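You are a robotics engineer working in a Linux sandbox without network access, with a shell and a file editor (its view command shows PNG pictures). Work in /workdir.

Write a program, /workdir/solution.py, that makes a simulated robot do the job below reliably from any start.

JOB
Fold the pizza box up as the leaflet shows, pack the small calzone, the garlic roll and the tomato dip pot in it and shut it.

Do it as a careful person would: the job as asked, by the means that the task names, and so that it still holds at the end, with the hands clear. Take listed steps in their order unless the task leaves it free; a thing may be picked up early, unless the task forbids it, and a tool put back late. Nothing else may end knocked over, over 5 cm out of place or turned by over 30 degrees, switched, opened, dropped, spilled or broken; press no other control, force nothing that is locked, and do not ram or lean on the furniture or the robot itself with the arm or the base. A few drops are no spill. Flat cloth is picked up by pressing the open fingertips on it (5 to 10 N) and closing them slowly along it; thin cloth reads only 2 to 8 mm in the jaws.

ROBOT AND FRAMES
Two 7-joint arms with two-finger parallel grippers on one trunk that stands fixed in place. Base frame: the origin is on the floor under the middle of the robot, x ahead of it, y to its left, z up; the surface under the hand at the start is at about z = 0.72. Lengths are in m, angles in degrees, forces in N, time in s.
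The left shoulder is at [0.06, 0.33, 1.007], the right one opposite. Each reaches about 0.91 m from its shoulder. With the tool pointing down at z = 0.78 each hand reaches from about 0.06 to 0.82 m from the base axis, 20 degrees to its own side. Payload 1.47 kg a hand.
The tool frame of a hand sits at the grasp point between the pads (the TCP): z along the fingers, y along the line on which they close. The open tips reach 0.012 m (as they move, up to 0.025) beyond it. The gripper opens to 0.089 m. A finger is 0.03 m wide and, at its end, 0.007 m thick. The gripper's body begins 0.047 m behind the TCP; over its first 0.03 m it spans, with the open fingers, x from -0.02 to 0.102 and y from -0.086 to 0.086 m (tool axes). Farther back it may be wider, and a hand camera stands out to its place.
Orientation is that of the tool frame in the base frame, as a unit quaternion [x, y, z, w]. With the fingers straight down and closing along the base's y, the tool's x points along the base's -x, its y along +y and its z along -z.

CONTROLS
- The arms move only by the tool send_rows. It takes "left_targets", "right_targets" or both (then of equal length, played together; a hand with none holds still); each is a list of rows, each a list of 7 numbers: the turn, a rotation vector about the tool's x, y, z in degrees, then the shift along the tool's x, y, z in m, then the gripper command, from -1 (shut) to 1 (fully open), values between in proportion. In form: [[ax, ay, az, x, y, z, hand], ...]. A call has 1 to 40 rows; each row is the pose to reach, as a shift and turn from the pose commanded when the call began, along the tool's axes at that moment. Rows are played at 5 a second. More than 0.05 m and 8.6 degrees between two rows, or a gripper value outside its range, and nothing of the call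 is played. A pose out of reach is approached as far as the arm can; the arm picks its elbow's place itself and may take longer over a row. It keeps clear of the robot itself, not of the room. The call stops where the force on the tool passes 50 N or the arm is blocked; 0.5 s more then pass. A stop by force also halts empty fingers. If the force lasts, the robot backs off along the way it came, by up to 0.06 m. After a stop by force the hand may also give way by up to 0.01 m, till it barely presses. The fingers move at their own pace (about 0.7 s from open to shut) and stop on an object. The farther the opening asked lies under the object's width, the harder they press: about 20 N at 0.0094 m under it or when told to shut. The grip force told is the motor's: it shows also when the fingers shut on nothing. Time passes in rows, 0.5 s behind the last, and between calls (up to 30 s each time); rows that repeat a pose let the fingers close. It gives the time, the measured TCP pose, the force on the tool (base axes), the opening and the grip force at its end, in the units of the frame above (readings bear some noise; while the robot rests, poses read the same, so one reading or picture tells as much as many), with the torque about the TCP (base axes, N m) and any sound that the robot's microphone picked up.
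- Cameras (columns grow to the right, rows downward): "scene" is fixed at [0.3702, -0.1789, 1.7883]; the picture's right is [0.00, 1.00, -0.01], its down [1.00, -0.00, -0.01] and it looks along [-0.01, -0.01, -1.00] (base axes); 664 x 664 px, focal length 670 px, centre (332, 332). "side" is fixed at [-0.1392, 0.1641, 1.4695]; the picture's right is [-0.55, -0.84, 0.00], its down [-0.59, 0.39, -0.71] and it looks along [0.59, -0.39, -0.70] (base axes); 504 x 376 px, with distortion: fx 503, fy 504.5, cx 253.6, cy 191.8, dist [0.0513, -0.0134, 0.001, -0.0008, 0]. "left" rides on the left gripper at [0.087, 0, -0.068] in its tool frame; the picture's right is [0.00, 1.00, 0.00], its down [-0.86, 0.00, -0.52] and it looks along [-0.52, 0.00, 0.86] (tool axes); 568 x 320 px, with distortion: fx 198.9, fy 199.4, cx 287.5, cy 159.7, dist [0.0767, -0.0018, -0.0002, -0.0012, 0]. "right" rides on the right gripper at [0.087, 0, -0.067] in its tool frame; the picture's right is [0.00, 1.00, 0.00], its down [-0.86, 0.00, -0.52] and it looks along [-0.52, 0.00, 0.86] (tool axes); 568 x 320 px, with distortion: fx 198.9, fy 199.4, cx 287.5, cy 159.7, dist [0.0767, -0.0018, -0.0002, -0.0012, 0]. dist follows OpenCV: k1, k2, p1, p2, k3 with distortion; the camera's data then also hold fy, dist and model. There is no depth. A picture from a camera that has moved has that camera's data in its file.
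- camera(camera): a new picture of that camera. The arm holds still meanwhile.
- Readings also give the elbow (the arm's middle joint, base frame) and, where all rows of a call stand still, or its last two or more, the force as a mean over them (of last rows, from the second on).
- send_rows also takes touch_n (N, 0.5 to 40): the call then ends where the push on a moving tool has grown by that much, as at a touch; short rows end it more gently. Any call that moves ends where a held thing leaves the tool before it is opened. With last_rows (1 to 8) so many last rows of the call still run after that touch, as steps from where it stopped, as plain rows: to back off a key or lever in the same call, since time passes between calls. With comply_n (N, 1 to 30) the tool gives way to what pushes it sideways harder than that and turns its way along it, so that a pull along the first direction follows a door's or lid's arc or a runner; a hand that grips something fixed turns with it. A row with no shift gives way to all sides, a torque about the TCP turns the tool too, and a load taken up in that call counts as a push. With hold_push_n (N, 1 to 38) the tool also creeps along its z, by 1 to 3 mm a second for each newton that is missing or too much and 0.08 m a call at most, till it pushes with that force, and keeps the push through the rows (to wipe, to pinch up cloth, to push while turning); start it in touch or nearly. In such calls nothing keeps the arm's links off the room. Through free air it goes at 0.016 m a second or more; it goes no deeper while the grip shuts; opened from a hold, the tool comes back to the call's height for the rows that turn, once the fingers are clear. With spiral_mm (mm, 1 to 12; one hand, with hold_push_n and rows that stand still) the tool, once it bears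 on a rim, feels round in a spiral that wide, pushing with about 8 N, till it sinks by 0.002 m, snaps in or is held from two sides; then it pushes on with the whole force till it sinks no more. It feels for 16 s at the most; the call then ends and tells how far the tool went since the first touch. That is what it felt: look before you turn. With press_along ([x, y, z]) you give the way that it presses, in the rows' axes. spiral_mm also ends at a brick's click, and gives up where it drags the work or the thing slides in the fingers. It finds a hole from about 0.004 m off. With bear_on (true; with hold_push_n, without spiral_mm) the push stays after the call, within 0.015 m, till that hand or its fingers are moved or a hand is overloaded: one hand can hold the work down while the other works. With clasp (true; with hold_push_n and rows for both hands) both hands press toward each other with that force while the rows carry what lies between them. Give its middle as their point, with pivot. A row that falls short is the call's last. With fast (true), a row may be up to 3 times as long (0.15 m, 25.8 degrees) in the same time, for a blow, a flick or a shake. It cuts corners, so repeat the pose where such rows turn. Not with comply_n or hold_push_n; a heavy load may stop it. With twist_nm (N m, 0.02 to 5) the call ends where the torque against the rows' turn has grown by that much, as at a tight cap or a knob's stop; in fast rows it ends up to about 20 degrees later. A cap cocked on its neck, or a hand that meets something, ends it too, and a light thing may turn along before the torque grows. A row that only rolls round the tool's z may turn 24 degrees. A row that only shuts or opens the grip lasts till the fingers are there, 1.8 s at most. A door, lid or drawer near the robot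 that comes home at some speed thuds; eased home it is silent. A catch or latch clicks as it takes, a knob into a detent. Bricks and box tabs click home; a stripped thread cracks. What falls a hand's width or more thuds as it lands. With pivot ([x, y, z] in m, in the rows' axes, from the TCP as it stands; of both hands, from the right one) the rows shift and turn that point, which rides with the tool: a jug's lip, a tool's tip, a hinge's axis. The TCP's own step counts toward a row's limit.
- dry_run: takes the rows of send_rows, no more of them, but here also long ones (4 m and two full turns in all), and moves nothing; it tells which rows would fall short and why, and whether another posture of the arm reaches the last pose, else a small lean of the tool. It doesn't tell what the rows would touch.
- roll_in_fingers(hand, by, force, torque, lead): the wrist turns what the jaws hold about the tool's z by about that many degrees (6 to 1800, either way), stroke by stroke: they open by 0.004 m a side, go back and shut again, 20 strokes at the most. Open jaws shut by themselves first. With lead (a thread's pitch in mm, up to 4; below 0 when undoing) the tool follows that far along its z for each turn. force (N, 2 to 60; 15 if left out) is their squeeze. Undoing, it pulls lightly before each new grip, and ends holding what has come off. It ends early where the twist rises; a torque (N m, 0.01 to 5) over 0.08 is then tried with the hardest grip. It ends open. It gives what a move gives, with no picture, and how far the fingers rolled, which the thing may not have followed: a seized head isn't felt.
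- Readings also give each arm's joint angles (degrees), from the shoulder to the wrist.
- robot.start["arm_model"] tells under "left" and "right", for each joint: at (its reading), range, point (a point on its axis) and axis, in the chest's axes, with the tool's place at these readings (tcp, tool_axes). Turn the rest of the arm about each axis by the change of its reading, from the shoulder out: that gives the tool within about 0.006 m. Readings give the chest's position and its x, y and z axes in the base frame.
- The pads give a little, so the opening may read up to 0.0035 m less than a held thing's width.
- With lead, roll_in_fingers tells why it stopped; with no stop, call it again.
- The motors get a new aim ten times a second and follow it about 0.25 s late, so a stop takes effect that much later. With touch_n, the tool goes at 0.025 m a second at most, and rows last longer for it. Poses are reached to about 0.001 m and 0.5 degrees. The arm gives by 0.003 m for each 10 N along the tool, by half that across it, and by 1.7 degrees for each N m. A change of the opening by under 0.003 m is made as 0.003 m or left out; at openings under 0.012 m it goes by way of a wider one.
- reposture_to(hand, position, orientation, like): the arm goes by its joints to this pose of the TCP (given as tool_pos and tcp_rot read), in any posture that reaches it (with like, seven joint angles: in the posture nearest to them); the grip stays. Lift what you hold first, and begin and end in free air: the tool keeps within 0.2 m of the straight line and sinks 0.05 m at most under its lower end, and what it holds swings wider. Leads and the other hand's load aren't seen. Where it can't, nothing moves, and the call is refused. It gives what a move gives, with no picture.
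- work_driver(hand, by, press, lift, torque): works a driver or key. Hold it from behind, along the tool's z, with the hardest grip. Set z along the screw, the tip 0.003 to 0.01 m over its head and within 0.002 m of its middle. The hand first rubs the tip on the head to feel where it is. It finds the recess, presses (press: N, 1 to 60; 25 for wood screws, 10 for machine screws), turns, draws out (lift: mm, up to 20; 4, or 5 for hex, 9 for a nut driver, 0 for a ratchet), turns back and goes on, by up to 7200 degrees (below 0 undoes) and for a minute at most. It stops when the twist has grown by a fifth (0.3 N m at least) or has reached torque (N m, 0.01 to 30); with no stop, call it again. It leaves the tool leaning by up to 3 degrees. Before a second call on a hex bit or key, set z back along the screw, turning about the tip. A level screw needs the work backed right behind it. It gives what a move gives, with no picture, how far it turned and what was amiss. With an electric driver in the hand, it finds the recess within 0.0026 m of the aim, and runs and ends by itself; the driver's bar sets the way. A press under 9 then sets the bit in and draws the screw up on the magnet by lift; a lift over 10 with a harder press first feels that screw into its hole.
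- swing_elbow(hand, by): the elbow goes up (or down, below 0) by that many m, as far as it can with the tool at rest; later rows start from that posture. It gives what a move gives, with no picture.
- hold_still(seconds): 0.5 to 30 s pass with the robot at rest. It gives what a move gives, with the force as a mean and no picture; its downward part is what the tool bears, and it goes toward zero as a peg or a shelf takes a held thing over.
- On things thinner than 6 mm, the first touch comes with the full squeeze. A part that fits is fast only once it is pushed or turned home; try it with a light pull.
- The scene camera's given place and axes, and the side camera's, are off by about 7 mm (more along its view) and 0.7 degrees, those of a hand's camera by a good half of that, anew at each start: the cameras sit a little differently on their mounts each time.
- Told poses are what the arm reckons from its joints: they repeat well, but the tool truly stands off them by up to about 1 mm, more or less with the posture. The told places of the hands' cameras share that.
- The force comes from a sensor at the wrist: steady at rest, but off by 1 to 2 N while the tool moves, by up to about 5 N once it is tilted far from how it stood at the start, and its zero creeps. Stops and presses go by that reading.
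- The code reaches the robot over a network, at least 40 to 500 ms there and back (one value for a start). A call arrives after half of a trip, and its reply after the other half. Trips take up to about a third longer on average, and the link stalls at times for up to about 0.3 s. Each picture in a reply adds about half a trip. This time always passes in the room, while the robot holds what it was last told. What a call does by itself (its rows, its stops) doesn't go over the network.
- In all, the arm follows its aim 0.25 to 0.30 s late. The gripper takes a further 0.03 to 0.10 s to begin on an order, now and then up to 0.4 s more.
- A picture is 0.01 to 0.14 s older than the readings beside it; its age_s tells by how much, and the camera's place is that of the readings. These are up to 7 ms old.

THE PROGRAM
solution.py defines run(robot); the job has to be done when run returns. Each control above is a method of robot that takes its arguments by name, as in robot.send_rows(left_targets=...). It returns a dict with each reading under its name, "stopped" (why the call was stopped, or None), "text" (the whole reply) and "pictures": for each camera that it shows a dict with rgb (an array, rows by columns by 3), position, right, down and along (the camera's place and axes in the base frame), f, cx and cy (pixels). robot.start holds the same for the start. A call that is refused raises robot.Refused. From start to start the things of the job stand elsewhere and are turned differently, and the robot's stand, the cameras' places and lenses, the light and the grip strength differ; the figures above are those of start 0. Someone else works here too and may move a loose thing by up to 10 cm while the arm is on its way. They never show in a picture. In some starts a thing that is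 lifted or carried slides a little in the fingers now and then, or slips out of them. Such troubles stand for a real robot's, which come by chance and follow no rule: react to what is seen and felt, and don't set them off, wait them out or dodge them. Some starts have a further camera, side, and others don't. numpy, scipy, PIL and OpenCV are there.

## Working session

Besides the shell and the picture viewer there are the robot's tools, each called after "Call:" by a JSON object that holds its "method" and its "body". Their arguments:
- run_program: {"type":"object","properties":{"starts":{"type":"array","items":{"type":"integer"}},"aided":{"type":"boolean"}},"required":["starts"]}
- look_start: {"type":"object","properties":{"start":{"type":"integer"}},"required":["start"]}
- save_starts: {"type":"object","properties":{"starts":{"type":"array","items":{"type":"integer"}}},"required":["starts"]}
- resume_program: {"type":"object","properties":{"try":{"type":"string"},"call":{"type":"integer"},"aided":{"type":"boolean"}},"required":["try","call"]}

Start 0 reads:
time_s: 0.0
left_tool_pos: [0.4524, 0.0979, 1.0355]
left_tcp_rot: [0.0, 1.0, 0.0, 0.0]
left_ft_force: [0.0, 0.0, 0.0]
left_ft_torque: [0.0, 0.0, 0.0]
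left_width: 0.0888
left_finger_force: 0.0
left_joint angles: [30.2, -4.5, 0.4, 110.7, 0.0, 73.8, -149.4]
left_elbow: [0.085, 0.3151, 1.3031]
right_tool_pos: [0.5678, -0.2905, 1.0145]
right_tcp_rot: [0.001, 1.0, 0.0, 0.0]
right_ft_force: [0.0, 0.0, 0.0]
right_ft_torque: [0.0, 0.0, 0.0]
right_width: 0.0888
right_finger_force: 0.0
right_joint angles: [114.6, -39.3, -87.6, 99.3, -39.5, 84.3, -147.5]
right_elbow: [0.1839, -0.475, 1.2349]
chest position: [-0.0001, -0.0001, 1.007]
chest axes: [[1.0, 0.0, 0.0], [0.0, 1.0, 0.0], [0.0, 0.0, 1.0]]
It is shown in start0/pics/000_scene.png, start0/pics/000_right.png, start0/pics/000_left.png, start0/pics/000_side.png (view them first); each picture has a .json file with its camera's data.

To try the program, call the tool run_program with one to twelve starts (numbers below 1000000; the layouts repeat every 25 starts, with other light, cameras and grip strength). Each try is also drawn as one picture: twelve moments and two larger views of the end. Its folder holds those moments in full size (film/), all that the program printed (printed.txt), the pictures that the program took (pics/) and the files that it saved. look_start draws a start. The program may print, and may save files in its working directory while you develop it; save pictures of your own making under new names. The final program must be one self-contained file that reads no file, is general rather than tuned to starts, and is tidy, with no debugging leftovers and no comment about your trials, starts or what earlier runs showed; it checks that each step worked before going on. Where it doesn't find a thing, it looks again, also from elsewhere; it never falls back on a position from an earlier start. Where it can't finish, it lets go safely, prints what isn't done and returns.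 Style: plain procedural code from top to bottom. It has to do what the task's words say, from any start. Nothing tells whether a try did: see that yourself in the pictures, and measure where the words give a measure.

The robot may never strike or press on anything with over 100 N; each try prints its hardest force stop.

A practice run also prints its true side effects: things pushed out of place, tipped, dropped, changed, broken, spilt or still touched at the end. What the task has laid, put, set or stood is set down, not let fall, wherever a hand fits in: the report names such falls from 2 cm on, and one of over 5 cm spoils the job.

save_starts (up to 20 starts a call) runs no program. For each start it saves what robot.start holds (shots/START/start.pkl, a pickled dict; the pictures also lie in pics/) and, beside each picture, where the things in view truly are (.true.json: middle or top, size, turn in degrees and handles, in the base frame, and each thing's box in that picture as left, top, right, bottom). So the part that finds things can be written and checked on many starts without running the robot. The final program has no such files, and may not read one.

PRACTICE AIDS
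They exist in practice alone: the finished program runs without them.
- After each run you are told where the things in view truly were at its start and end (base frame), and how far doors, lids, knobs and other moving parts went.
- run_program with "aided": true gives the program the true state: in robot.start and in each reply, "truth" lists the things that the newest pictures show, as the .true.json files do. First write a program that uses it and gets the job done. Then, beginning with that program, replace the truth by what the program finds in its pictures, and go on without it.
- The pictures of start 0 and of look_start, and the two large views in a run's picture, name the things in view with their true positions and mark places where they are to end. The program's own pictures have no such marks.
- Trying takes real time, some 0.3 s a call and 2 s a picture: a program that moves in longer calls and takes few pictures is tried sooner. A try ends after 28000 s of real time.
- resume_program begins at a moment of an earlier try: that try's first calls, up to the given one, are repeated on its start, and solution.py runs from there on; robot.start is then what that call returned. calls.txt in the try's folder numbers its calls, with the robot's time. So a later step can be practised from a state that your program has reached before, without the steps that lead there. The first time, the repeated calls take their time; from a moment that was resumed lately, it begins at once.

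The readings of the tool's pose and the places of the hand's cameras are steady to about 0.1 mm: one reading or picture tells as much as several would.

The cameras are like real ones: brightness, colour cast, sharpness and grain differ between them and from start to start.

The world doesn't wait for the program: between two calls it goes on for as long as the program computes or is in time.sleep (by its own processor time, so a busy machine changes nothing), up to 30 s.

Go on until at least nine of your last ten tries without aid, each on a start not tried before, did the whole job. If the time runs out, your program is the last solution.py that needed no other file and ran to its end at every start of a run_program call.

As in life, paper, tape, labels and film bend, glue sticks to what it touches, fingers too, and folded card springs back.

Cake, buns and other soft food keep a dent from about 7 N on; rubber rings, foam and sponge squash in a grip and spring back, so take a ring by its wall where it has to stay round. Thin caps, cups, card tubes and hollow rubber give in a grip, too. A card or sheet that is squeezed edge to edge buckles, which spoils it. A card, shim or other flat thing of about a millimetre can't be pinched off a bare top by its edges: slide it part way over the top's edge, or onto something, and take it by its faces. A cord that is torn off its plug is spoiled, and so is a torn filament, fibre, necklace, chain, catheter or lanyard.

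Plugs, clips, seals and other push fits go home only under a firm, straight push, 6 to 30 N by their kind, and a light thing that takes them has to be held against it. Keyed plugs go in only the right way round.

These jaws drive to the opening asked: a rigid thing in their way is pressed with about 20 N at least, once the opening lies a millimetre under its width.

```bash
cd /workdir; ls -laR . | head -50; for f in start0/pics/*.json; do echo $f; cat $f; echo; done; nproc; free -g; python3 -V; pip list 2>/dev/null
```

```text
.:
total 16
drwxr-xr-x  4 agent agent 4096 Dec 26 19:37 .
drwxr-xr-x 22 root  root  4096 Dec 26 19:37 ..
drwxr-xr-x  2 agent agent 4096 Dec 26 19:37 pics
drwxr-xr-x  3 agent agent 4096 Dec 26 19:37 start0

./pics:
total 8
drwxr-xr-x 2 agent agent 4096 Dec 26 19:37 .
drwxr-xr-x 4 agent agent 4096 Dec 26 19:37 ..

./start0:
total 12
drwxr-xr-x 3 agent agent 4096 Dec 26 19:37 .
drwxr-xr-x 4 agent agent 4096 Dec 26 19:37 ..
drwxr-xr-x 2 agent agent 4096 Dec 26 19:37 pics

./start0/pics:
total 1448
drwxr-xr-x 2 agent agent   4096 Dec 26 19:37 .
drwxr-xr-x 3 agent agent   4096 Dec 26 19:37 ..
-rw-r--r-- 1 agent agent    275 Jan  1  1970 000_left.json
-rw-r--r-- 1 agent agent 283104 Jan  1  1970 000_left.png
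-rw-r--r-- 1 agent agent    276 Jan  1  1970 000_right.json
-rw-r--r-- 1 agent agent 297263 Jan  1  1970 000_right.png
-rw-r--r-- 1 agent agent    197 Jan  1  1970 000_scene.json
-rw-r--r-- 1 agent agent 564038 Jan  1  1970 000_scene.png
-rw-r--r-- 1 agent agent    277 Jan  1  1970 000_side.json
-rw-r--r-- 1 agent agent 304810 Jan  1  1970 000_side.png
start0/pics/000_left.json
{"position": [0.3659, 0.0978, 1.1028], "right": [0.0001, 1.0, 0.0007], "down": [0.8555, -0.0004, 0.5179], "along": [0.5179, 0.0005, -0.8555], "f": 198.9, "cx": 287.5, "cy": 159.7, "fy": 199.4, "dist": [0.0767, -0.0018, -0.0002, -0.0012, 0], "model": "radial", "age_s": 0.048}
start0/pics/000_right.json
{"position": [0.4804, -0.2906, 1.0824], "right": [0.0021, 1.0, 0.0005], "down": [0.8552, -0.0021, 0.5183], "along": [0.5183, -0.0006, -0.8552], "f": 198.9, "cx": 287.5, "cy": 159.7, "fy": 199.4, "dist": [0.0767, -0.0018, -0.0002, -0.0012, 0], "model": "radial", "age_s": 0.04}
start0/pics/000_scene.json
{"position": [0.3702, -0.1789, 1.7883], "right": [0.0, 0.9999, -0.0117], "down": [1.0, -0.0001, -0.0097], "along": [-0.0097, -0.0117, -0.9999], "f": 669.6, "cx": 332.0, "cy": 332.0, "age_s": 0.038}
start0/pics/000_side.json
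{"position": [-0.1392, 0.1641, 1.4695], "right": [-0.5501, -0.8351, 0.0], "down": [-0.5869, 0.3866, -0.7114], "along": [0.5941, -0.3913, -0.7028], "f": 503.0, "cx": 253.6, "cy": 191.8, "fy": 504.5, "dist": [0.0513, -0.0134, 0.001, -0.0008, 0], "model": "radial", "age_s": 0.04}
2
               total        used        free      shared  buff/cache   available
Mem:               3           0           3           0           0           3
Swap:              0           0           0
Python 3.13.15
```

View /workdir/start0/pics/000_scene.png

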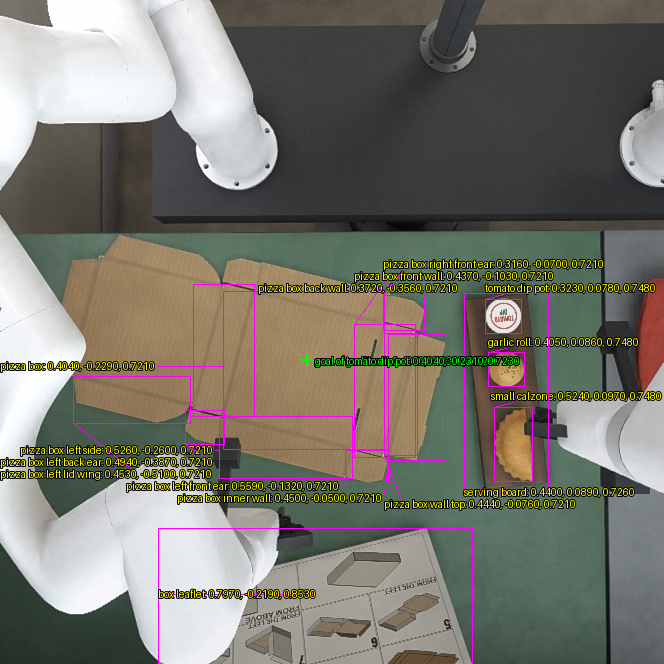

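View /workdir/start0/pics/000_side.png

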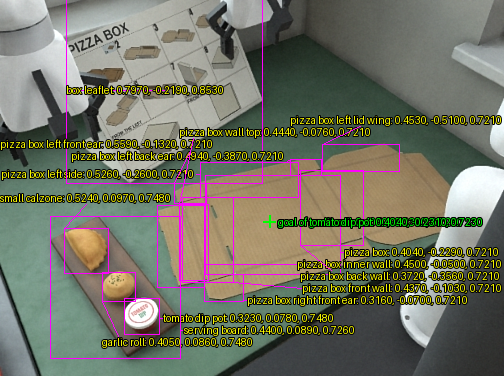

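View /workdir/start0/pics/000_left.png

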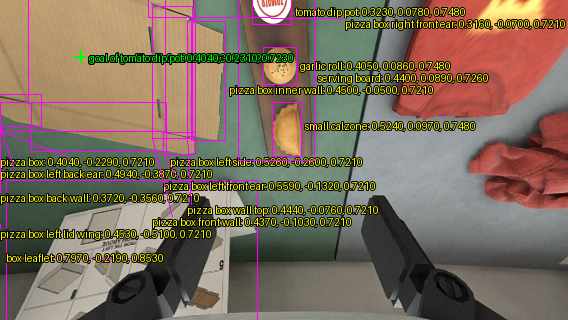

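View /workdir/start0/pics/000_right.png

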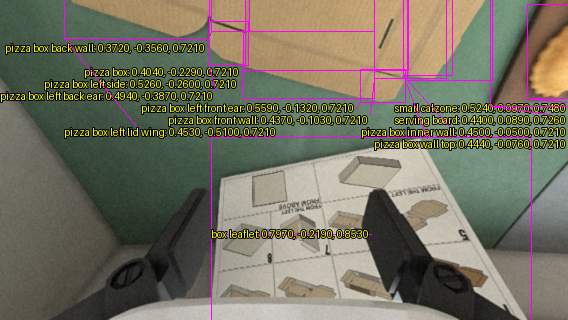

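Call:
{"method": "save_starts", "body": {"starts": [0,1,2,3,4,5,6,7,8,9,10,11]}}

```text
shots/0: start.pkl, pics/000_scene.true.json, pics/000_right.true.json, pics/000_left.true.json, pics/000_side.true.json
shots/1: start.pkl, pics/000_scene.true.json, pics/000_right.true.json, pics/000_left.true.json, pics/000_side.true.json
shots/2: start.pkl, pics/000_scene.true.json, pics/000_right.true.json, pics/000_left.true.json, pics/000_side.true.json
shots/3: start.pkl, pics/000_scene.true.json, pics/000_right.true.json, pics/000_left.true.json, pics/000_side.true.json
shots/4: start.pkl, pics/000_scene.true.json, pics/000_right.true.json, pics/000_left.true.json, pics/000_side.true.json
shots/5: start.pkl, pics/000_scene.true.json, pics/000_right.true.json, pics/000_left.true.json, pics/000_side.true.json
shots/6: start.pkl, pics/000_scene.true.json, pics/000_right.true.json, pics/000_left.true.json, pics/000_side.true.json
shots/7: start.pkl, pics/000_scene.true.json, pics/000_right.true.json, pics/000_left.true.json, pics/000_side.true.json
shots/8: start.pkl, pics/000_scene.true.json, pics/000_right.true.json, pics/000_left.true.json, pics/000_side.true.json
shots/9: start.pkl, pics/000_scene.true.json, pics/000_right.true.json, pics/000_left.true.json, pics/000_side.true.json
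shots/10: start.pkl, pics/000_scene.true.json, pics/000_right.true.json, pics/000_left.true.json, pics/000_side.true.json
shots/11: start.pkl, pics/000_scene.true.json, pics/000_right.true.json, pics/000_left.true.json, pics/000_side.true.json
```

```bash
cd /workdir; ls -R shots/0; cat shots/0/pics/000_scene.true.json; echo; python3 -c "
import pickle
d=pickle.load(open('shots/0/start.pkl','rb'))
for k,v in d.items():
    if k=='pictures':
        for c,p in v.items(): print(c,{a:(b.shape if hasattr(b,'shape') else b) for a,b in p.items()})
    else: print(k,':',v)
"; python3 -c "
import numpy,scipy,cv2,PIL;print(numpy.__version__,scipy.__version__,cv2.__version__,PIL.__version__)
import pkgutil;print([m.name for m in pkgutil.iter_modules() if 'site-packages' in str(m.module_finder)])"
```

```text
shots/0:
pics
start.pkl

shots/0/pics:
000_left.json
000_left.png
000_left.true.json
000_right.json
000_right.png
000_right.true.json
000_scene.json
000_scene.png
000_scene.true.json
000_side.json
000_side.png
000_side.true.json
{"time_s": 0.0, "things": [{"name": "pizza box", "centre": [0.404, -0.229, 0.721], "size": [0.203, 0.213, 0.003], "yaw": 166.0, "tilt": 0, "foot_top_z": [0.72, 0.723], "box": [223, 291, 384, 449]}, {"name": "small calzone", "centre": [0.524, 0.097, 0.748], "size": [0.054, 0.116, 0.032], "yaw": -84.0, "tilt": 0, "foot_top_z": [0.732, 0.764], "box": [494, 407, 532, 481]}, {"name": "pizza box inside", "top": [0.404, -0.231, 0.723], "size": [0.176, 0.176], "yaw": 166.0}, {"name": "garlic roll", "centre": [0.405, 0.086, 0.748], "size": [0.054, 0.054, 0.033], "yaw": 96.0, "tilt": 0, "foot_top_z": [0.732, 0.765], "box": [488, 352, 524, 386]}, {"name": "tomato dip pot", "centre": [0.323, 0.078, 0.748], "size": [0.053, 0.053, 0.032], "yaw": -84.0, "tilt": 0,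 "foot_top_z": [0.732, 0.764], "box": [485, 299, 521, 333]}, {"name": "pizza box left side", "centre": [0.526, -0.26, 0.721], "moves": "turns", "axis": [-0.25, -0.97, 0.0], "pivot": [0.503, -0.254, 0.721], "now": 0.0, "shut_open": [90.0, 0.0], "box": [219, 416, 352, 478]}, {"name": "serving board", "centre": [0.44, 0.089, 0.726], "size": [0.1, 0.3, 0.012], "yaw": -84.0, "tilt": 0, "foot_top_z": [0.72, 0.732], "box": [464, 293, 548, 489]}, {"name": "box leaflet", "centre": [0.797, -0.219, 0.853], "size": [0.42, 0.193, 0.265], "yaw": -76.0, "tilt": 0, "foot_top_z": [0.72, 0.985], "box": [158, 528, 472, 664]}, {"name": "pizza box left back ear", "centre": [0.494, -0.387, 0.721], "handles": [[0.479, -0.404, 0.721]], "moves": "turns", "axis": [-0.97, 0.25, 0.0], "pivot": [0.501, -0.361, 0.721], "now": 0.0, "shut_open": [90.0, 0.0], "box": [185, 410, 224, 444]}, {"name": "pizza box left front ear", "centre": [0.559, -0.132, 0.721], "handles": [[0.555, -0.108, 0.721]], "moves": "turns", "axis": [0.97, -0.25, 0.0], "pivot": [0.552, -0.161, 0.721], "now": -0.0, "shut_open": [90.0, 0.0], "box": [345, 450, 388, 483]}, {"name": "pizza box inner wall", "centre": [0.45, -0.05, 0.721], "handles": [[0.454, -0.035, 0.721]], "moves": "turns", "axis": [0.97, -0.25, 0.0], "pivot": [0.444, -0.073, 0.721], "now": 0.0, "shut_open": [90.0, 0.0], "box": [388, 334, 445, 460]}, {"name": "pizza box back wall", "centre": [0.372, -0.356, 0.721], "moves": "turns", "axis": [-0.97, 0.25, 0.0], "pivot": [0.378, -0.333, 0.721], "now": 0.0, "shut_open": [90.0, 0.0], "box": [193, 284, 254, 416]}, {"name": "pizza box wall top", "centre": [0.444, -0.076, 0.721], "moves": "turns", "axis": [0.97, -0.25, 0.0], "pivot": [0.443, -0.08, 0.721], "now": -0.0, "shut_open": [90.0, 0.0], "box": [384, 333, 417, 455]}, {"name":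 "pizza box front wall", "centre": [0.437, -0.103, 0.721], "moves": "turns", "axis": [0.97, -0.25, 0.0], "pivot": [0.431, -0.126, 0.721], "now": -0.0, "shut_open": [90.0, 0.0], "box": [354, 324, 415, 457]}, {"name": "pizza box right front ear", "centre": [0.316, -0.07, 0.721], "handles": [[0.325, -0.049, 0.721]], "moves": "turns", "axis": [0.97, -0.25, 0.0], "pivot": [0.308, -0.098, 0.721], "now": -0.0, "shut_open": [90.0, 0.0], "box": [383, 295, 424, 330]}, {"name": "pizza box left lid wing", "centre": [0.453, -0.51, 0.721], "handles": [[0.463, -0.523, 0.721]], "moves": "turns", "axis": [-0.25, -0.97, 0.0], "pivot": [0.435, -0.502, 0.721], "now": 0.0, "shut_open": [90.0, 0.0], "box": [73, 376, 190, 423]}]}
stopped : None
text : time_s: 0.0
left_tool_pos: [0.4524, 0.0979, 1.0355]
left_tcp_rot: [0.0, 1.0, 0.0, 0.0]
left_ft_force: [0.0, 0.0, 0.0]
left_ft_torque: [0.0, 0.0, 0.0]
left_width: 0.0888
left_finger_force: 0.0
left_joint angles: [30.2, -4.5, 0.4, 110.7, 0.0, 73.8, -149.4]
left_elbow: [0.085, 0.3151, 1.3031]
right_tool_pos: [0.5678, -0.2905, 1.0145]
right_tcp_rot: [0.001, 1.0, 0.0, 0.0]
right_ft_force: [0.0, 0.0, 0.0]
right_ft_torque: [0.0, 0.0, 0.0]
right_width: 0.0888
right_finger_force: 0.0
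right_joint angles: [114.6, -39.3, -87.6, 99.3, -39.5, 84.3, -147.5]
right_elbow: [0.1839, -0.475, 1.2349]
chest position: [-0.0001, -0.0001, 1.007]
chest axes: [[1.0, 0.0, 0.0], [0.0, 1.0, 0.0], [0.0, 0.0, 1.0]]
time_s : 0.0
left_tool_pos : [0.4524, 0.0979, 1.0355]
left_tcp_rot : [0.0, 1.0, 0.0, 0.0]
left_ft_force : [0.0, 0.0, 0.0]
left_ft_torque : [0.0, 0.0, 0.0]
left_width : 0.0888
left_finger_force : 0.0
left_joint angles : [30.2, -4.5, 0.4, 110.7, 0.0, 73.8, -149.4]
left_elbow : [0.085, 0.3151, 1.3031]
right_tool_pos : [0.5678, -0.2905, 1.0145]
right_tcp_rot : [0.001, 1.0, 0.0, 0.0]
right_ft_force : [0.0, 0.0, 0.0]
right_ft_torque : [0.0, 0.0, 0.0]
right_width : 0.0888
right_finger_force : 0.0
right_joint angles : [114.6, -39.3, -87.6, 99.3, -39.5, 84.3, -147.5]
right_elbow : [0.1839, -0.475, 1.2349]
chest position : [-0.0001, -0.0001, 1.007]
chest axes : [[1.0, 0.0, 0.0], [0.0, 1.0, 0.0], [0.0, 0.0, 1.0]]
scene {'position': (3,), 'right': (3,), 'down': (3,), 'along': (3,), 'f': 669.6, 'cx': 332.0, 'cy': 332.0, 'age_s': 0.038, 'rgb': (664, 664, 3)}
right {'position': (3,), 'right': (3,), 'down': (3,), 'along': (3,), 'f': 198.9, 'cx': 287.5, 'cy': 159.7, 'fy': 199.4, 'dist': (5,), 'model': 'radial', 'age_s': 0.04, 'rgb': (320, 568, 3)}
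left {'position': (3,), 'right': (3,), 'down': (3,), 'along': (3,), 'f': 198.9, 'cx': 287.5, 'cy': 159.7, 'fy': 199.4, 'dist': (5,), 'model': 'radial', 'age_s': 0.048, 'rgb': (320, 568, 3)}
side {'position': (3,), 'right': (3,), 'down': (3,), 'along': (3,), 'f': 503.0, 'cx': 253.6, 'cy': 191.8, 'fy': 504.5, 'dist': (5,), 'model': 'radial', 'age_s': 0.04, 'rgb': (376, 504, 3)}
arm_model : {'left': {'at': [30.2, -4.49, 0.41, 110.66, 0.0, 73.84, -149.38], 'range': [[-175.0, 175.0], [-116.0, 118.0], [-175.0, 175.0], [-3.0, 181.0], [-175.0, 175.0], [-95.0, 178.0], [-175.0, 175.0]], 'point': [[0.06, 0.33, 0.0], [0.06, 0.33, 0.0], [0.0402, 0.3415, 0.2921], [0.0852, 0.3149, 0.2962], [0.3869, 0.1364, 0.2753], [0.3869, 0.1364, 0.2753], [0.4524, 0.0978, 0.1783]], 'axis': [[0.0, 0.0, -1.0], [0.503, 0.8643, 0.0], [0.0676, -0.0394, -0.9969], [0.5091, 0.8607, 0.0006], [-0.8267, 0.4889, 0.2785], [0.5092, 0.8607, 0.0006], [-0.0002, -0.0006, 1.0]], 'slides': [False, False, False, False, False, False, False], 'tcp': [0.4524, 0.0979, 0.0285], 'tool_axes': [[-1.0, -0.0002, -0.0002], [-0.0002, 1.0, 0.0006], [0.0002, 0.0006, -1.0]]}, 'right': {'at': [114.62, -39.32, -87.56, 99.27, -39.52, 84.34, -147.5], 'range': [[-175.0, 175.0], [-116.0, 118.0], [-175.0, 175.0], [-3.0, 181.0], [-175.0, 175.0], [-95.0, 178.0], [-175.0, 175.0]], 'point': [[0.06, -0.33, 0.0], [0.06, -0.33, 0.0], [0.1373, -0.4988, 0.2267], [0.1843, -0.4754, 0.2281], [0.5035, -0.3312, 0.2541], [0.5035, -0.3312, 0.2541], [0.5677, -0.2905, 0.1571]], 'axis': [[0.0, 0.0, 1.0], [-0.9091, -0.4166, 0.0], [0.264, -0.5761, 0.7736], [-0.3608, 0.6849, 0.6331], [0.8403, 0.5332, -0.0979], [-0.5357, 0.8444, -0.0002], [0.0007, 0.0002, -1.0]], 'slides': [False, False, False, False, False, False, False], 'tcp': [0.5678, -0.2905, 0.0073], 'tool_axes':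 [[-1.0, 0.0019, -0.0007], [0.0019, 1.0, 0.0002], [0.0007, 0.0002, -1.0]]}}
2.3.5 1.16.1 4.12.0 12.3.0
['OpenGL', 'PIL', 'absl', 'etils', 'fsspec', 'glfw', 'importlib_resources', 'mujoco', 'numpy', 'scipy', 'typing_extensions', 'zipp']
```

Call:
{"method": "save_starts", "body": {"starts": [12,13,14,15,16,17,18,19,20,21,22,23,24]}}

```text
shots/12: start.pkl, pics/000_scene.true.json, pics/000_right.true.json, pics/000_left.true.json, pics/000_side.true.json
shots/13: start.pkl, pics/000_scene.true.json, pics/000_right.true.json, pics/000_left.true.json, pics/000_side.true.json
shots/14: start.pkl, pics/000_scene.true.json, pics/000_right.true.json, pics/000_left.true.json, pics/000_side.true.json
shots/15: start.pkl, pics/000_scene.true.json, pics/000_right.true.json, pics/000_left.true.json, pics/000_side.true.json
shots/16: start.pkl, pics/000_scene.true.json, pics/000_right.true.json, pics/000_left.true.json, pics/000_side.true.json
shots/17: start.pkl, pics/000_scene.true.json, pics/000_right.true.json, pics/000_left.true.json, pics/000_side.true.json
shots/18: start.pkl, pics/000_scene.true.json, pics/000_right.true.json, pics/000_left.true.json, pics/000_side.true.json
shots/19: start.pkl, pics/000_scene.true.json, pics/000_right.true.json, pics/000_left.true.json, pics/000_side.true.json
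shots/20: start.pkl, pics/000_scene.true.json, pics/000_right.true.json, pics/000_left.true.json, pics/000_side.true.json
shots/21: start.pkl, pics/000_scene.true.json, pics/000_right.true.json, pics/000_left.true.json, pics/000_side.true.json
shots/22: start.pkl, pics/000_scene.true.json, pics/000_right.true.json, pics/000_left.true.json, pics/000_side.true.json
shots/23: start.pkl, pics/000_scene.true.json, pics/000_right.true.json, pics/000_left.true.json, pics/000_side.true.json
shots/24: start.pkl, pics/000_scene.true.json, pics/000_right.true.json, pics/000_left.true.json, pics/000_side.true.json
```

```bash
cd /workdir; mkdir -p dev; cat > dev/mont.py <<'E'
import pickle,numpy as np,cv2,json
ims=[]
for s in range(25):
    d=pickle.load(open(f'shots/{s}/start.pkl','rb'))
    im=d['pictures']['scene']['rgb']
    print(s,list(d['pictures']),im.shape,d['pictures']['scene']['position'],d['pictures']['scene']['f'],d['left_tool_pos'],d['right_tool_pos'],d['chest position'],d['arm_model']['left']['point'][0])
    T={t['name']:t for t in json.load(open(f'shots/{s}/pics/000_scene.true.json'))['things']}
    for n in T:
        if 'moves' not in T[n]:print('    ',n,T[n].get('centre'),T[n]['size'],T[n]['yaw'])
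    im=cv2.resize(im,(400,400),interpolation=cv2.INTER_AREA)[:,:,::-1].copy()
    cv2.putText(im,str(s),(5,30),0,1,(0,0,255),2)
    ims.append(im)
cv2.imwrite('dev/m1.png',np.vstack([np.hstack(ims[i*4:i*4+4]) for i in range(3)]))
ims.append(ims[0]*0);ims.append(ims[0]*0);ims.append(ims[0]*0)
cv2.imwrite('dev/m2.png',np.vstack([np.hstack(ims[12+i*4:12+i*4+4]) for i in range(4)]))
E
python3 dev/mont.py
```

```text
0 ['scene', 'right', 'left', 'side'] (664, 664, 3) [ 0.3702 -0.1789  1.7883] 669.6 [0.4524, 0.0979, 1.0355] [0.5678, -0.2905, 1.0145] [-0.0001, -0.0001, 1.007] [0.06, 0.33, 0.0]
     pizza box [0.404, -0.229, 0.721] [0.203, 0.213, 0.003] 166.0
     small calzone [0.524, 0.097, 0.748] [0.054, 0.116, 0.032] -84.0
     pizza box inside None [0.176, 0.176] 166.0
     garlic roll [0.405, 0.086, 0.748] [0.054, 0.054, 0.033] 96.0
     tomato dip pot [0.323, 0.078, 0.748] [0.053, 0.053, 0.032] -84.0
     serving board [0.44, 0.089, 0.726] [0.1, 0.3, 0.012] -84.0
     box leaflet [0.797, -0.219, 0.853] [0.42, 0.193, 0.265] -76.0
1 ['scene', 'right', 'left', 'side'] (664, 664, 3) [ 0.0837 -0.4045  2.1223] 783.2 [0.4439, 0.234, 0.978] [0.4269, -0.1779, 1.0603] [0.0001, -0.0003, 1.007] [0.06, 0.33, 0.0]
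     pizza box [0.381, -0.164, 0.721] [0.203, 0.213, 0.003] -145.0
     small calzone [0.366, 0.174, 0.748] [0.054, 0.116, 0.032] 90.0
     pizza box inside None [0.176, 0.176] -145.0
     garlic roll [0.486, 0.175, 0.748] [0.054, 0.054, 0.033] -90.0
     tomato dip pot [0.568, 0.175, 0.748] [0.053, 0.053, 0.032] 90.0
     serving board [0.451, 0.175, 0.726] [0.1, 0.3, 0.012] 90.0
     folded red t-shirt [0.388, 0.447, 0.73] [0.215, 0.244, 0.021] -91.0
2 ['scene', 'right', 'left', 'side'] (664, 664, 3) [0.1266 0.022  1.7706] 616.4 [0.4194, 0.1953, 1.0106] [0.5067, -0.2042, 0.9546] [-0.0001, 0.0001, 1.0071] [0.06, 0.33, 0.0]
     pizza box [0.329, -0.142, 0.721] [0.203, 0.213, 0.003] 176.0
     small calzone [0.5, 0.206, 0.748] [0.054, 0.116, 0.032] -73.0
     pizza box inside None [0.176, 0.176] 176.0
     garlic roll [0.385, 0.171, 0.748] [0.054, 0.054, 0.033] 107.0
     tomato dip pot [0.307, 0.147, 0.748] [0.053, 0.053, 0.032] -73.0
     serving board [0.419, 0.181, 0.726] [0.1, 0.3, 0.012] -73.0
     folded red t-shirt [0.379, 0.442, 0.751] [0.215, 0.244, 0.021] -89.0
3 ['scene', 'right', 'left', 'side'] (664, 664, 3) [ 0.516  -0.4026  2.1614] 799.2 [0.436, 0.1549, 1.0108] [0.4862, -0.2212, 1.0059] [-0.0001, -0.0001, 1.007] [0.06, 0.33, 0.0]
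     pizza box [0.468, -0.197, 0.721] [0.203, 0.213, 0.003] 173.0
     small calzone [0.567, 0.119, 0.748] [0.054, 0.116, 0.032] -108.0
     pizza box inside None [0.176, 0.176] 173.0
     garlic roll [0.453, 0.155, 0.748] [0.054, 0.054, 0.033] 72.0
     tomato dip pot [0.375, 0.18, 0.748] [0.053, 0.053, 0.032] -108.0
     serving board [0.486, 0.145, 0.726] [0.1, 0.3, 0.012] -108.0
4 ['scene', 'right', 'left', 'side'] (664, 664, 3) [ 0.5757 -0.2648  1.8403] 541.8 [0.4395, 0.1445, 1.0582] [0.4275, -0.1778, 1.0518] [-0.0001, 0.0001, 1.007] [0.06, 0.33, 0.0]
     pizza box [0.474, -0.188, 0.721] [0.203, 0.213, 0.003] 177.0
     small calzone [0.319, 0.138, 0.748] [0.054, 0.116, 0.032] 106.0
     pizza box inside None [0.176, 0.176] 177.0
     garlic roll [0.435, 0.171, 0.748] [0.054, 0.054, 0.033] -74.0
     tomato dip pot [0.514, 0.193, 0.748] [0.053, 0.053, 0.032] 106.0
     serving board [0.401, 0.161, 0.726] [0.1, 0.3, 0.012] 106.0
     folded red t-shirt [0.429, 0.392, 0.751] [0.215, 0.244, 0.021] -89.0
5 ['scene', 'right', 'left', 'side'] (664, 664, 3) [ 0.0939 -0.0849  1.8675] 653.5 [0.4566, 0.3345, 1.0283] [0.4531, -0.0948, 1.016] [0.0, -0.0002, 1.0069] [0.06, 0.33, 0.0]
     pizza box [0.377, -0.135, 0.721] [0.203, 0.213, 0.003] -162.0
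     small calzone [0.433, 0.199, 0.748] [0.054, 0.116, 0.032] -107.0
     pizza box inside None [0.176, 0.176] -162.0
     garlic roll [0.318, 0.233, 0.748] [0.054, 0.054, 0.033] 73.0
     tomato dip pot [0.24, 0.257, 0.748] [0.053, 0.053, 0.032] -107.0
     box leaflet [0.696, -0.1, 0.853] [0.42, 0.193, 0.265] -83.0
     folded red t-shirt [0.388, 0.497, 0.73] [0.215, 0.244, 0.021] -91.0
     serving board [0.352, 0.223, 0.726] [0.1, 0.3, 0.012] -107.0
6 ['scene', 'right', 'left', 'side'] (664, 664, 3) [0.0706 0.0324 2.174 ] 912.2 [0.4, 0.2335, 1.0509] [0.4541, -0.0886, 1.0354] [-0.0001, -0.0003, 1.0068] [0.06, 0.33, 0.0]
     pizza box [0.343, -0.137, 0.721] [0.203, 0.213, 0.003] -177.0
     small calzone [0.51, 0.233, 0.748] [0.054, 0.116, 0.032] -86.0
     pizza box inside None [0.176, 0.176] -177.0
     garlic roll [0.39, 0.224, 0.748] [0.054, 0.054, 0.033] 94.0
     tomato dip pot [0.308, 0.218, 0.748] [0.053, 0.053, 0.032] -86.0
     serving board [0.425, 0.227, 0.726] [0.1, 0.3, 0.012] -86.0
     folded red t-shirt [0.379, 0.492, 0.751] [0.215, 0.244, 0.021] -89.0
7 ['scene', 'right', 'left', 'side'] (664, 664, 3) [ 0.6683 -0.1778  1.7292] 582.3 [0.4305, 0.1691, 1.0519] [0.4169, -0.2006, 1.0322] [0.0, 0.0, 1.0069] [0.06, 0.33, 0.0]
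     pizza box [0.402, -0.208, 0.721] [0.203, 0.213, 0.003] 163.0
     small calzone [0.318, 0.11, 0.748] [0.054, 0.116, 0.032] 106.0
     pizza box inside None [0.176, 0.176] 163.0
     garlic roll [0.434, 0.142, 0.748] [0.054, 0.054, 0.033] -74.0
     tomato dip pot [0.513, 0.165, 0.748] [0.053, 0.053, 0.032] 106.0
     serving board [0.4, 0.133, 0.726] [0.1, 0.3, 0.012] 106.0
8 ['scene', 'right', 'left', 'side'] (664, 664, 3) [ 0.514  -0.1488  1.817 ] 560.3 [0.4368, 0.1538, 1.0305] [0.39, -0.2499, 1.0642] [0.0, -0.0001, 1.0071] [0.06, 0.33, 0.0]
     pizza box [0.417, -0.244, 0.721] [0.203, 0.213, 0.003] 176.0
     small calzone [0.431, 0.129, 0.748] [0.054, 0.116, 0.032] 110.0
     pizza box inside None [0.176, 0.176] 176.0
     garlic roll [0.544, 0.17, 0.748] [0.054, 0.054, 0.033] -70.0
     tomato dip pot [0.621, 0.199, 0.748] [0.053, 0.053, 0.032] 110.0
     serving board [0.511, 0.158, 0.726] [0.1, 0.3, 0.012] 110.0
9 ['scene', 'right', 'left', 'side'] (664, 664, 3) [0.1507 0.273  2.1135] 862.4 [0.4349, 0.3096, 1.0497] [0.439, -0.1476, 0.9919] [0.0, -0.0001, 1.007] [0.06, 0.33, 0.0]
     pizza box [0.331, -0.115, 0.721] [0.203, 0.213, 0.003] -178.0
     small calzone [0.464, 0.233, 0.748] [0.054, 0.116, 0.032] -77.0
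     pizza box inside None [0.176, 0.176] -178.0
     garlic roll [0.347, 0.206, 0.748] [0.054, 0.054, 0.033] 103.0
     tomato dip pot [0.267, 0.187, 0.748] [0.053, 0.053, 0.032] -77.0
     box leaflet [0.728, -0.174, 0.853] [0.42, 0.193, 0.265] -106.0
     serving board [0.381, 0.214, 0.726] [0.1, 0.3, 0.012] -77.0
     folded red t-shirt [0.379, 0.492, 0.751] [0.215, 0.244, 0.021] -89.0
10 ['scene', 'right', 'left', 'side'] (664, 664, 3) [ 0.7207 -0.2361  1.7254] 584.7 [0.4301, 0.171, 1.0131] [0.4196, -0.1942, 1.0544] [0.0001, -0.0001, 1.0069] [0.06, 0.33, 0.0]
     pizza box [0.458, -0.191, 0.721] [0.203, 0.213, 0.003] 152.0
     small calzone [0.364, 0.143, 0.748] [0.054, 0.116, 0.032] 107.0
     pizza box inside None [0.176, 0.176] 152.0
     garlic roll [0.479, 0.177, 0.748] [0.054, 0.054, 0.033] -73.0
     tomato dip pot [0.557, 0.201, 0.748] [0.053, 0.053, 0.032] 107.0
     serving board [0.445, 0.167, 0.726] [0.1, 0.3, 0.012] 107.0
     folded red t-shirt [0.429, 0.442, 0.751] [0.215, 0.244, 0.021] -89.0
11 ['scene', 'right', 'left', 'side'] (664, 664, 3) [ 0.2651 -0.113   1.7991] 576.8 [0.483, 0.3536, 1.0272] [0.3871, -0.0572, 1.0483] [-0.0001, -0.0002, 1.007] [0.06, 0.33, 0.0]
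     pizza box [0.407, -0.069, 0.721] [0.203, 0.213, 0.003] -169.0
     small calzone [0.385, 0.292, 0.748] [0.054, 0.116, 0.032] 78.0
     pizza box inside None [0.176, 0.176] -169.0
     garlic roll [0.502, 0.266, 0.748] [0.054, 0.054, 0.033] -102.0
     tomato dip pot [0.582, 0.248, 0.748] [0.053, 0.053, 0.032] 78.0
     serving board [0.468, 0.273, 0.726] [0.1, 0.3, 0.012] 78.0
     folded red t-shirt [0.388, 0.547, 0.73] [0.215, 0.244, 0.021] -91.0
12 ['scene', 'right', 'left', 'side'] (664, 664, 3) [ 0.2038 -0.1951  2.0835] 899.1 [0.43, 0.171, 1.0418] [0.4373, -0.1505, 1.0086] [0.0001, 0.0002, 1.0071] [0.06, 0.33, 0.0]
     pizza box [0.559, -0.191, 0.721] [0.203, 0.213, 0.003] 161.0
     small calzone [0.702, 0.12, 0.748] [0.054, 0.116, 0.032] -82.0
     pizza box inside None [0.176, 0.176] 161.0
     garlic roll [0.583, 0.104, 0.748] [0.054, 0.054, 0.033] 98.0
     tomato dip pot [0.502, 0.093, 0.748] [0.053, 0.053, 0.032] -82.0
     serving board [0.618, 0.109, 0.726] [0.1, 0.3, 0.012] -82.0
     folded red t-shirt [0.529, 0.392, 0.751] [0.215, 0.244, 0.021] -89.0
13 ['scene', 'right', 'left', 'side'] (664, 664, 3) [ 0.8565 -0.2413  2.1104] 912.2 [0.4306, 0.1697, 1.0016] [0.5857, -0.3138, 1.0035] [-0.0, 0.0, 1.007] [0.06, 0.33, 0.0]
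     pizza box [0.508, -0.178, 0.721] [0.203, 0.213, 0.003] -169.0
     small calzone [0.432, 0.173, 0.748] [0.054, 0.116, 0.032] 62.0
     pizza box inside None [0.176, 0.176] -169.0
     garlic roll [0.538, 0.116, 0.748] [0.054, 0.054, 0.033] -118.0
     tomato dip pot [0.61, 0.078, 0.748] [0.053, 0.053, 0.032] 62.0
     serving board [0.507, 0.133, 0.726] [0.1, 0.3, 0.012] 62.0
     box leaflet [0.844, -0.313, 0.853] [0.42, 0.193, 0.265] -71.0
     folded red t-shirt [0.479, 0.392, 0.751] [0.215, 0.244, 0.021] -89.0
14 ['scene', 'right', 'left', 'side'] (664, 664, 3) [ 0.2026 -0.1166  1.7883] 646.5 [0.4174, 0.2012, 1.0139] [0.538, -0.2597, 0.9623] [-0.0, -0.0001, 1.0069] [0.06, 0.33, 0.0]
     pizza box [0.354, -0.168, 0.721] [0.203, 0.213, 0.003] 171.0
     small calzone [0.494, 0.208, 0.748] [0.054, 0.116, 0.032] -77.0
     pizza box inside None [0.176, 0.176] 171.0
     garlic roll [0.377, 0.183, 0.748] [0.054, 0.054, 0.033] 103.0
     tomato dip pot [0.297, 0.165, 0.748] [0.053, 0.053, 0.032] -77.0
     box leaflet [0.785, -0.254, 0.853] [0.42, 0.193, 0.265] -88.0
     serving board [0.411, 0.19, 0.726] [0.1, 0.3, 0.012] -77.0
     folded red t-shirt [0.379, 0.442, 0.751] [0.215, 0.244, 0.021] -89.0
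15 ['scene', 'right', 'left', 'side'] (664, 664, 3) [0.5561 0.1778 1.7649] 688.3 [0.4473, 0.3258, 1.0152] [0.3882, -0.0514, 1.0498] [0.0, -0.0001, 1.0072] [0.06, 0.33, 0.0]
     pizza box [0.403, -0.017, 0.721] [0.203, 0.213, 0.003] -152.0
     small calzone [0.475, 0.246, 0.748] [0.054, 0.116, 0.032] 95.0
     pizza box inside None [0.176, 0.176] -152.0
     garlic roll [0.594, 0.256, 0.748] [0.054, 0.054, 0.033] -85.0
     tomato dip pot [0.676, 0.263, 0.748] [0.053, 0.053, 0.032] 95.0
     serving board [0.559, 0.253, 0.726] [0.1, 0.3, 0.012] 95.0
     folded red t-shirt [0.438, 0.547, 0.73] [0.215, 0.244, 0.021] -91.0
16 ['scene', 'right', 'left', 'side'] (664, 664, 3) [ 0.3877 -0.2779  1.7573] 557.3 [0.4451, 0.2135, 0.9854] [0.4391, -0.1468, 0.9929] [0.0, -0.0, 1.007] [0.06, 0.33, 0.0]
     pizza box [0.372, -0.083, 0.721] [0.203, 0.213, 0.003] -175.0
     small calzone [0.394, 0.198, 0.748] [0.054, 0.116, 0.032] 76.0
     pizza box inside None [0.176, 0.176] -175.0
     garlic roll [0.511, 0.168, 0.748] [0.054, 0.054, 0.033] -104.0
     tomato dip pot [0.59, 0.148, 0.748] [0.053, 0.053, 0.032] 76.0
     serving board [0.477, 0.177, 0.726] [0.1, 0.3, 0.012] 76.0
     folded red t-shirt [0.429, 0.442, 0.751] [0.215, 0.244, 0.021] -89.0
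17 ['scene', 'right', 'left', 'side'] (664, 664, 3) [ 0.5685 -0.0465  1.8032] 586.4 [0.4236, 0.1864, 1.0066] [0.4669, -0.1595, 0.9697] [-0.0002, -0.0, 1.0069] [0.06, 0.33, 0.0]
     pizza box [0.382, -0.148, 0.721] [0.203, 0.213, 0.003] -171.0
     small calzone [0.54, 0.126, 0.748] [0.054, 0.116, 0.032] -108.0
     pizza box inside None [0.176, 0.176] -171.0
     garlic roll [0.426, 0.164, 0.748] [0.054, 0.054, 0.033] 72.0
     tomato dip pot [0.349, 0.19, 0.748] [0.053, 0.053, 0.032] -108.0
     serving board [0.46, 0.153, 0.726] [0.1, 0.3, 0.012] -108.0
     box leaflet [0.742, -0.179, 0.853] [0.42, 0.193, 0.265] -97.0
18 ['scene', 'right', 'left', 'side'] (664, 664, 3) [ 0.0364 -0.3622  2.1477] 754.1 [0.4417, 0.1367, 0.9951] [0.4293, -0.1734, 1.0607] [-0.0001, 0.0, 1.0071] [0.06, 0.33, 0.0]
     pizza box [0.411, -0.223, 0.721] [0.203, 0.213, 0.003] -175.0
     small calzone [0.424, 0.222, 0.748] [0.054, 0.116, 0.032] 51.0
     pizza box inside None [0.176, 0.176] -175.0
     garlic roll [0.517, 0.146, 0.748] [0.054, 0.054, 0.033] -129.0
     tomato dip pot [0.581, 0.094, 0.748] [0.053, 0.053, 0.032] 51.0
     serving board [0.49, 0.168, 0.726] [0.1, 0.3, 0.012] 51.0
     folded red t-shirt [0.429, 0.442, 0.751] [0.215, 0.244, 0.021] -89.0
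19 ['scene', 'right', 'left', 'side'] (664, 664, 3) [-0.2137  0.1675  1.4258] 751.4 [0.4365, 0.1544, 1.0157] [0.4319, -0.1649, 0.997] [-0.0, 0.0, 1.007] [0.06, 0.33, 0.0]
     pizza box [0.435, -0.202, 0.721] [0.203, 0.213, 0.003] 173.0
     small calzone [0.535, 0.168, 0.748] [0.054, 0.116, 0.032] -87.0
     pizza box inside None [0.176, 0.176] 173.0
     garlic roll [0.415, 0.161, 0.748] [0.054, 0.054, 0.033] 93.0
     tomato dip pot [0.333, 0.156, 0.748] [0.053, 0.053, 0.032] -87.0
     serving board [0.45, 0.163, 0.726] [0.1, 0.3, 0.012] -87.0
20 ['scene', 'right', 'left', 'side'] (664, 664, 3) [ 0.5671 -0.1493  1.7606] 653.1 [0.4688, 0.342, 0.9687] [0.4587, -0.0606, 0.9958] [0.0, 0.0001, 1.0068] [0.06, 0.33, 0.0]
     pizza box [0.485, 0.022, 0.721] [0.203, 0.213, 0.003] 165.0
     small calzone [0.404, 0.327, 0.748] [0.054, 0.116, 0.032] 80.0
     pizza box inside None [0.176, 0.176] 165.0
     garlic roll [0.522, 0.307, 0.748] [0.054, 0.054, 0.033] -100.0
     tomato dip pot [0.603, 0.293, 0.748] [0.053, 0.053, 0.032] 80.0
     serving board [0.488, 0.312, 0.726] [0.1, 0.3, 0.012] 80.0
     folded red t-shirt [0.438, 0.547, 0.73] [0.215, 0.244, 0.021] -91.0
21 ['scene', 'right', 'left', 'side'] (664, 664, 3) [0.2029 0.0811 1.7341] 592.7 [0.4274, 0.1777, 1.0014] [0.4429, -0.1338, 0.9975] [-0.0001, 0.0001, 1.0069] [0.06, 0.33, 0.0]
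     pizza box [0.375, -0.103, 0.721] [0.203, 0.213, 0.003] -176.0
     small calzone [0.558, 0.151, 0.748] [0.054, 0.116, 0.032] -98.0
     pizza box inside None [0.176, 0.176] -176.0
     garlic roll [0.439, 0.169, 0.748] [0.054, 0.054, 0.033] 82.0
     tomato dip pot [0.358, 0.181, 0.748] [0.053, 0.053, 0.032] -98.0
     serving board [0.474, 0.164, 0.726] [0.1, 0.3, 0.012] -98.0
     folded red t-shirt [0.38, 0.392, 0.751] [0.215, 0.244, 0.021] -89.0
22 ['scene', 'right', 'left', 'side'] (664, 664, 3) [ 0.5722 -0.11    1.8381] 539.7 [0.4242, 0.1848, 1.0242] [0.4386, -0.1465, 0.997] [0.0001, -0.0002, 1.0069] [0.06, 0.33, 0.0]
     pizza box [0.514, -0.112, 0.721] [0.203, 0.213, 0.003] -166.0
     small calzone [0.627, 0.255, 0.748] [0.054, 0.116, 0.032] -72.0
     pizza box inside None [0.176, 0.176] -166.0
     garlic roll [0.513, 0.218, 0.748] [0.054, 0.054, 0.033] 108.0
     tomato dip pot [0.435, 0.193, 0.748] [0.053, 0.053, 0.032] -72.0
     serving board [0.546, 0.229, 0.726] [0.1, 0.3, 0.012] -72.0
23 ['scene', 'right', 'left', 'side'] (664, 664, 3) [ 0.1765 -0.4274  2.1233] 799.2 [0.4343, 0.1595, 1.0545] [0.429, -0.1739, 1.0114] [0.0, -0.0001, 1.007] [0.06, 0.33, 0.0]
     pizza box [0.416, -0.182, 0.721] [0.203, 0.213, 0.003] 168.0
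     small calzone [0.48, 0.174, 0.748] [0.054, 0.116, 0.032] 72.0
     pizza box inside None [0.176, 0.176] 168.0
     garlic roll [0.594, 0.137, 0.748] [0.054, 0.054, 0.033] -108.0
     tomato dip pot [0.672, 0.112, 0.748] [0.053, 0.053, 0.032] 72.0
     serving board [0.56, 0.148, 0.726] [0.1, 0.3, 0.012] 72.0
24 ['scene', 'right', 'left', 'side'] (664, 664, 3) [0.1895 0.014  1.7635] 606.9 [0.4343, 0.1603, 1.0156] [0.4669, -0.2287, 0.9766] [-0.0002, 0.0, 1.007] [0.06, 0.33, 0.0]
     pizza box [0.466, -0.155, 0.721] [0.203, 0.213, 0.003] 160.0
     small calzone [0.626, 0.096, 0.748] [0.054, 0.116, 0.032] -105.0
     pizza box inside None [0.176, 0.176] 160.0
     garlic roll [0.511, 0.128, 0.748] [0.054, 0.054, 0.033] 75.0
     tomato dip pot [0.432, 0.15, 0.748] [0.053, 0.053, 0.032] -105.0
     serving board [0.545, 0.119, 0.726] [0.1, 0.3, 0.012] -105.0
```

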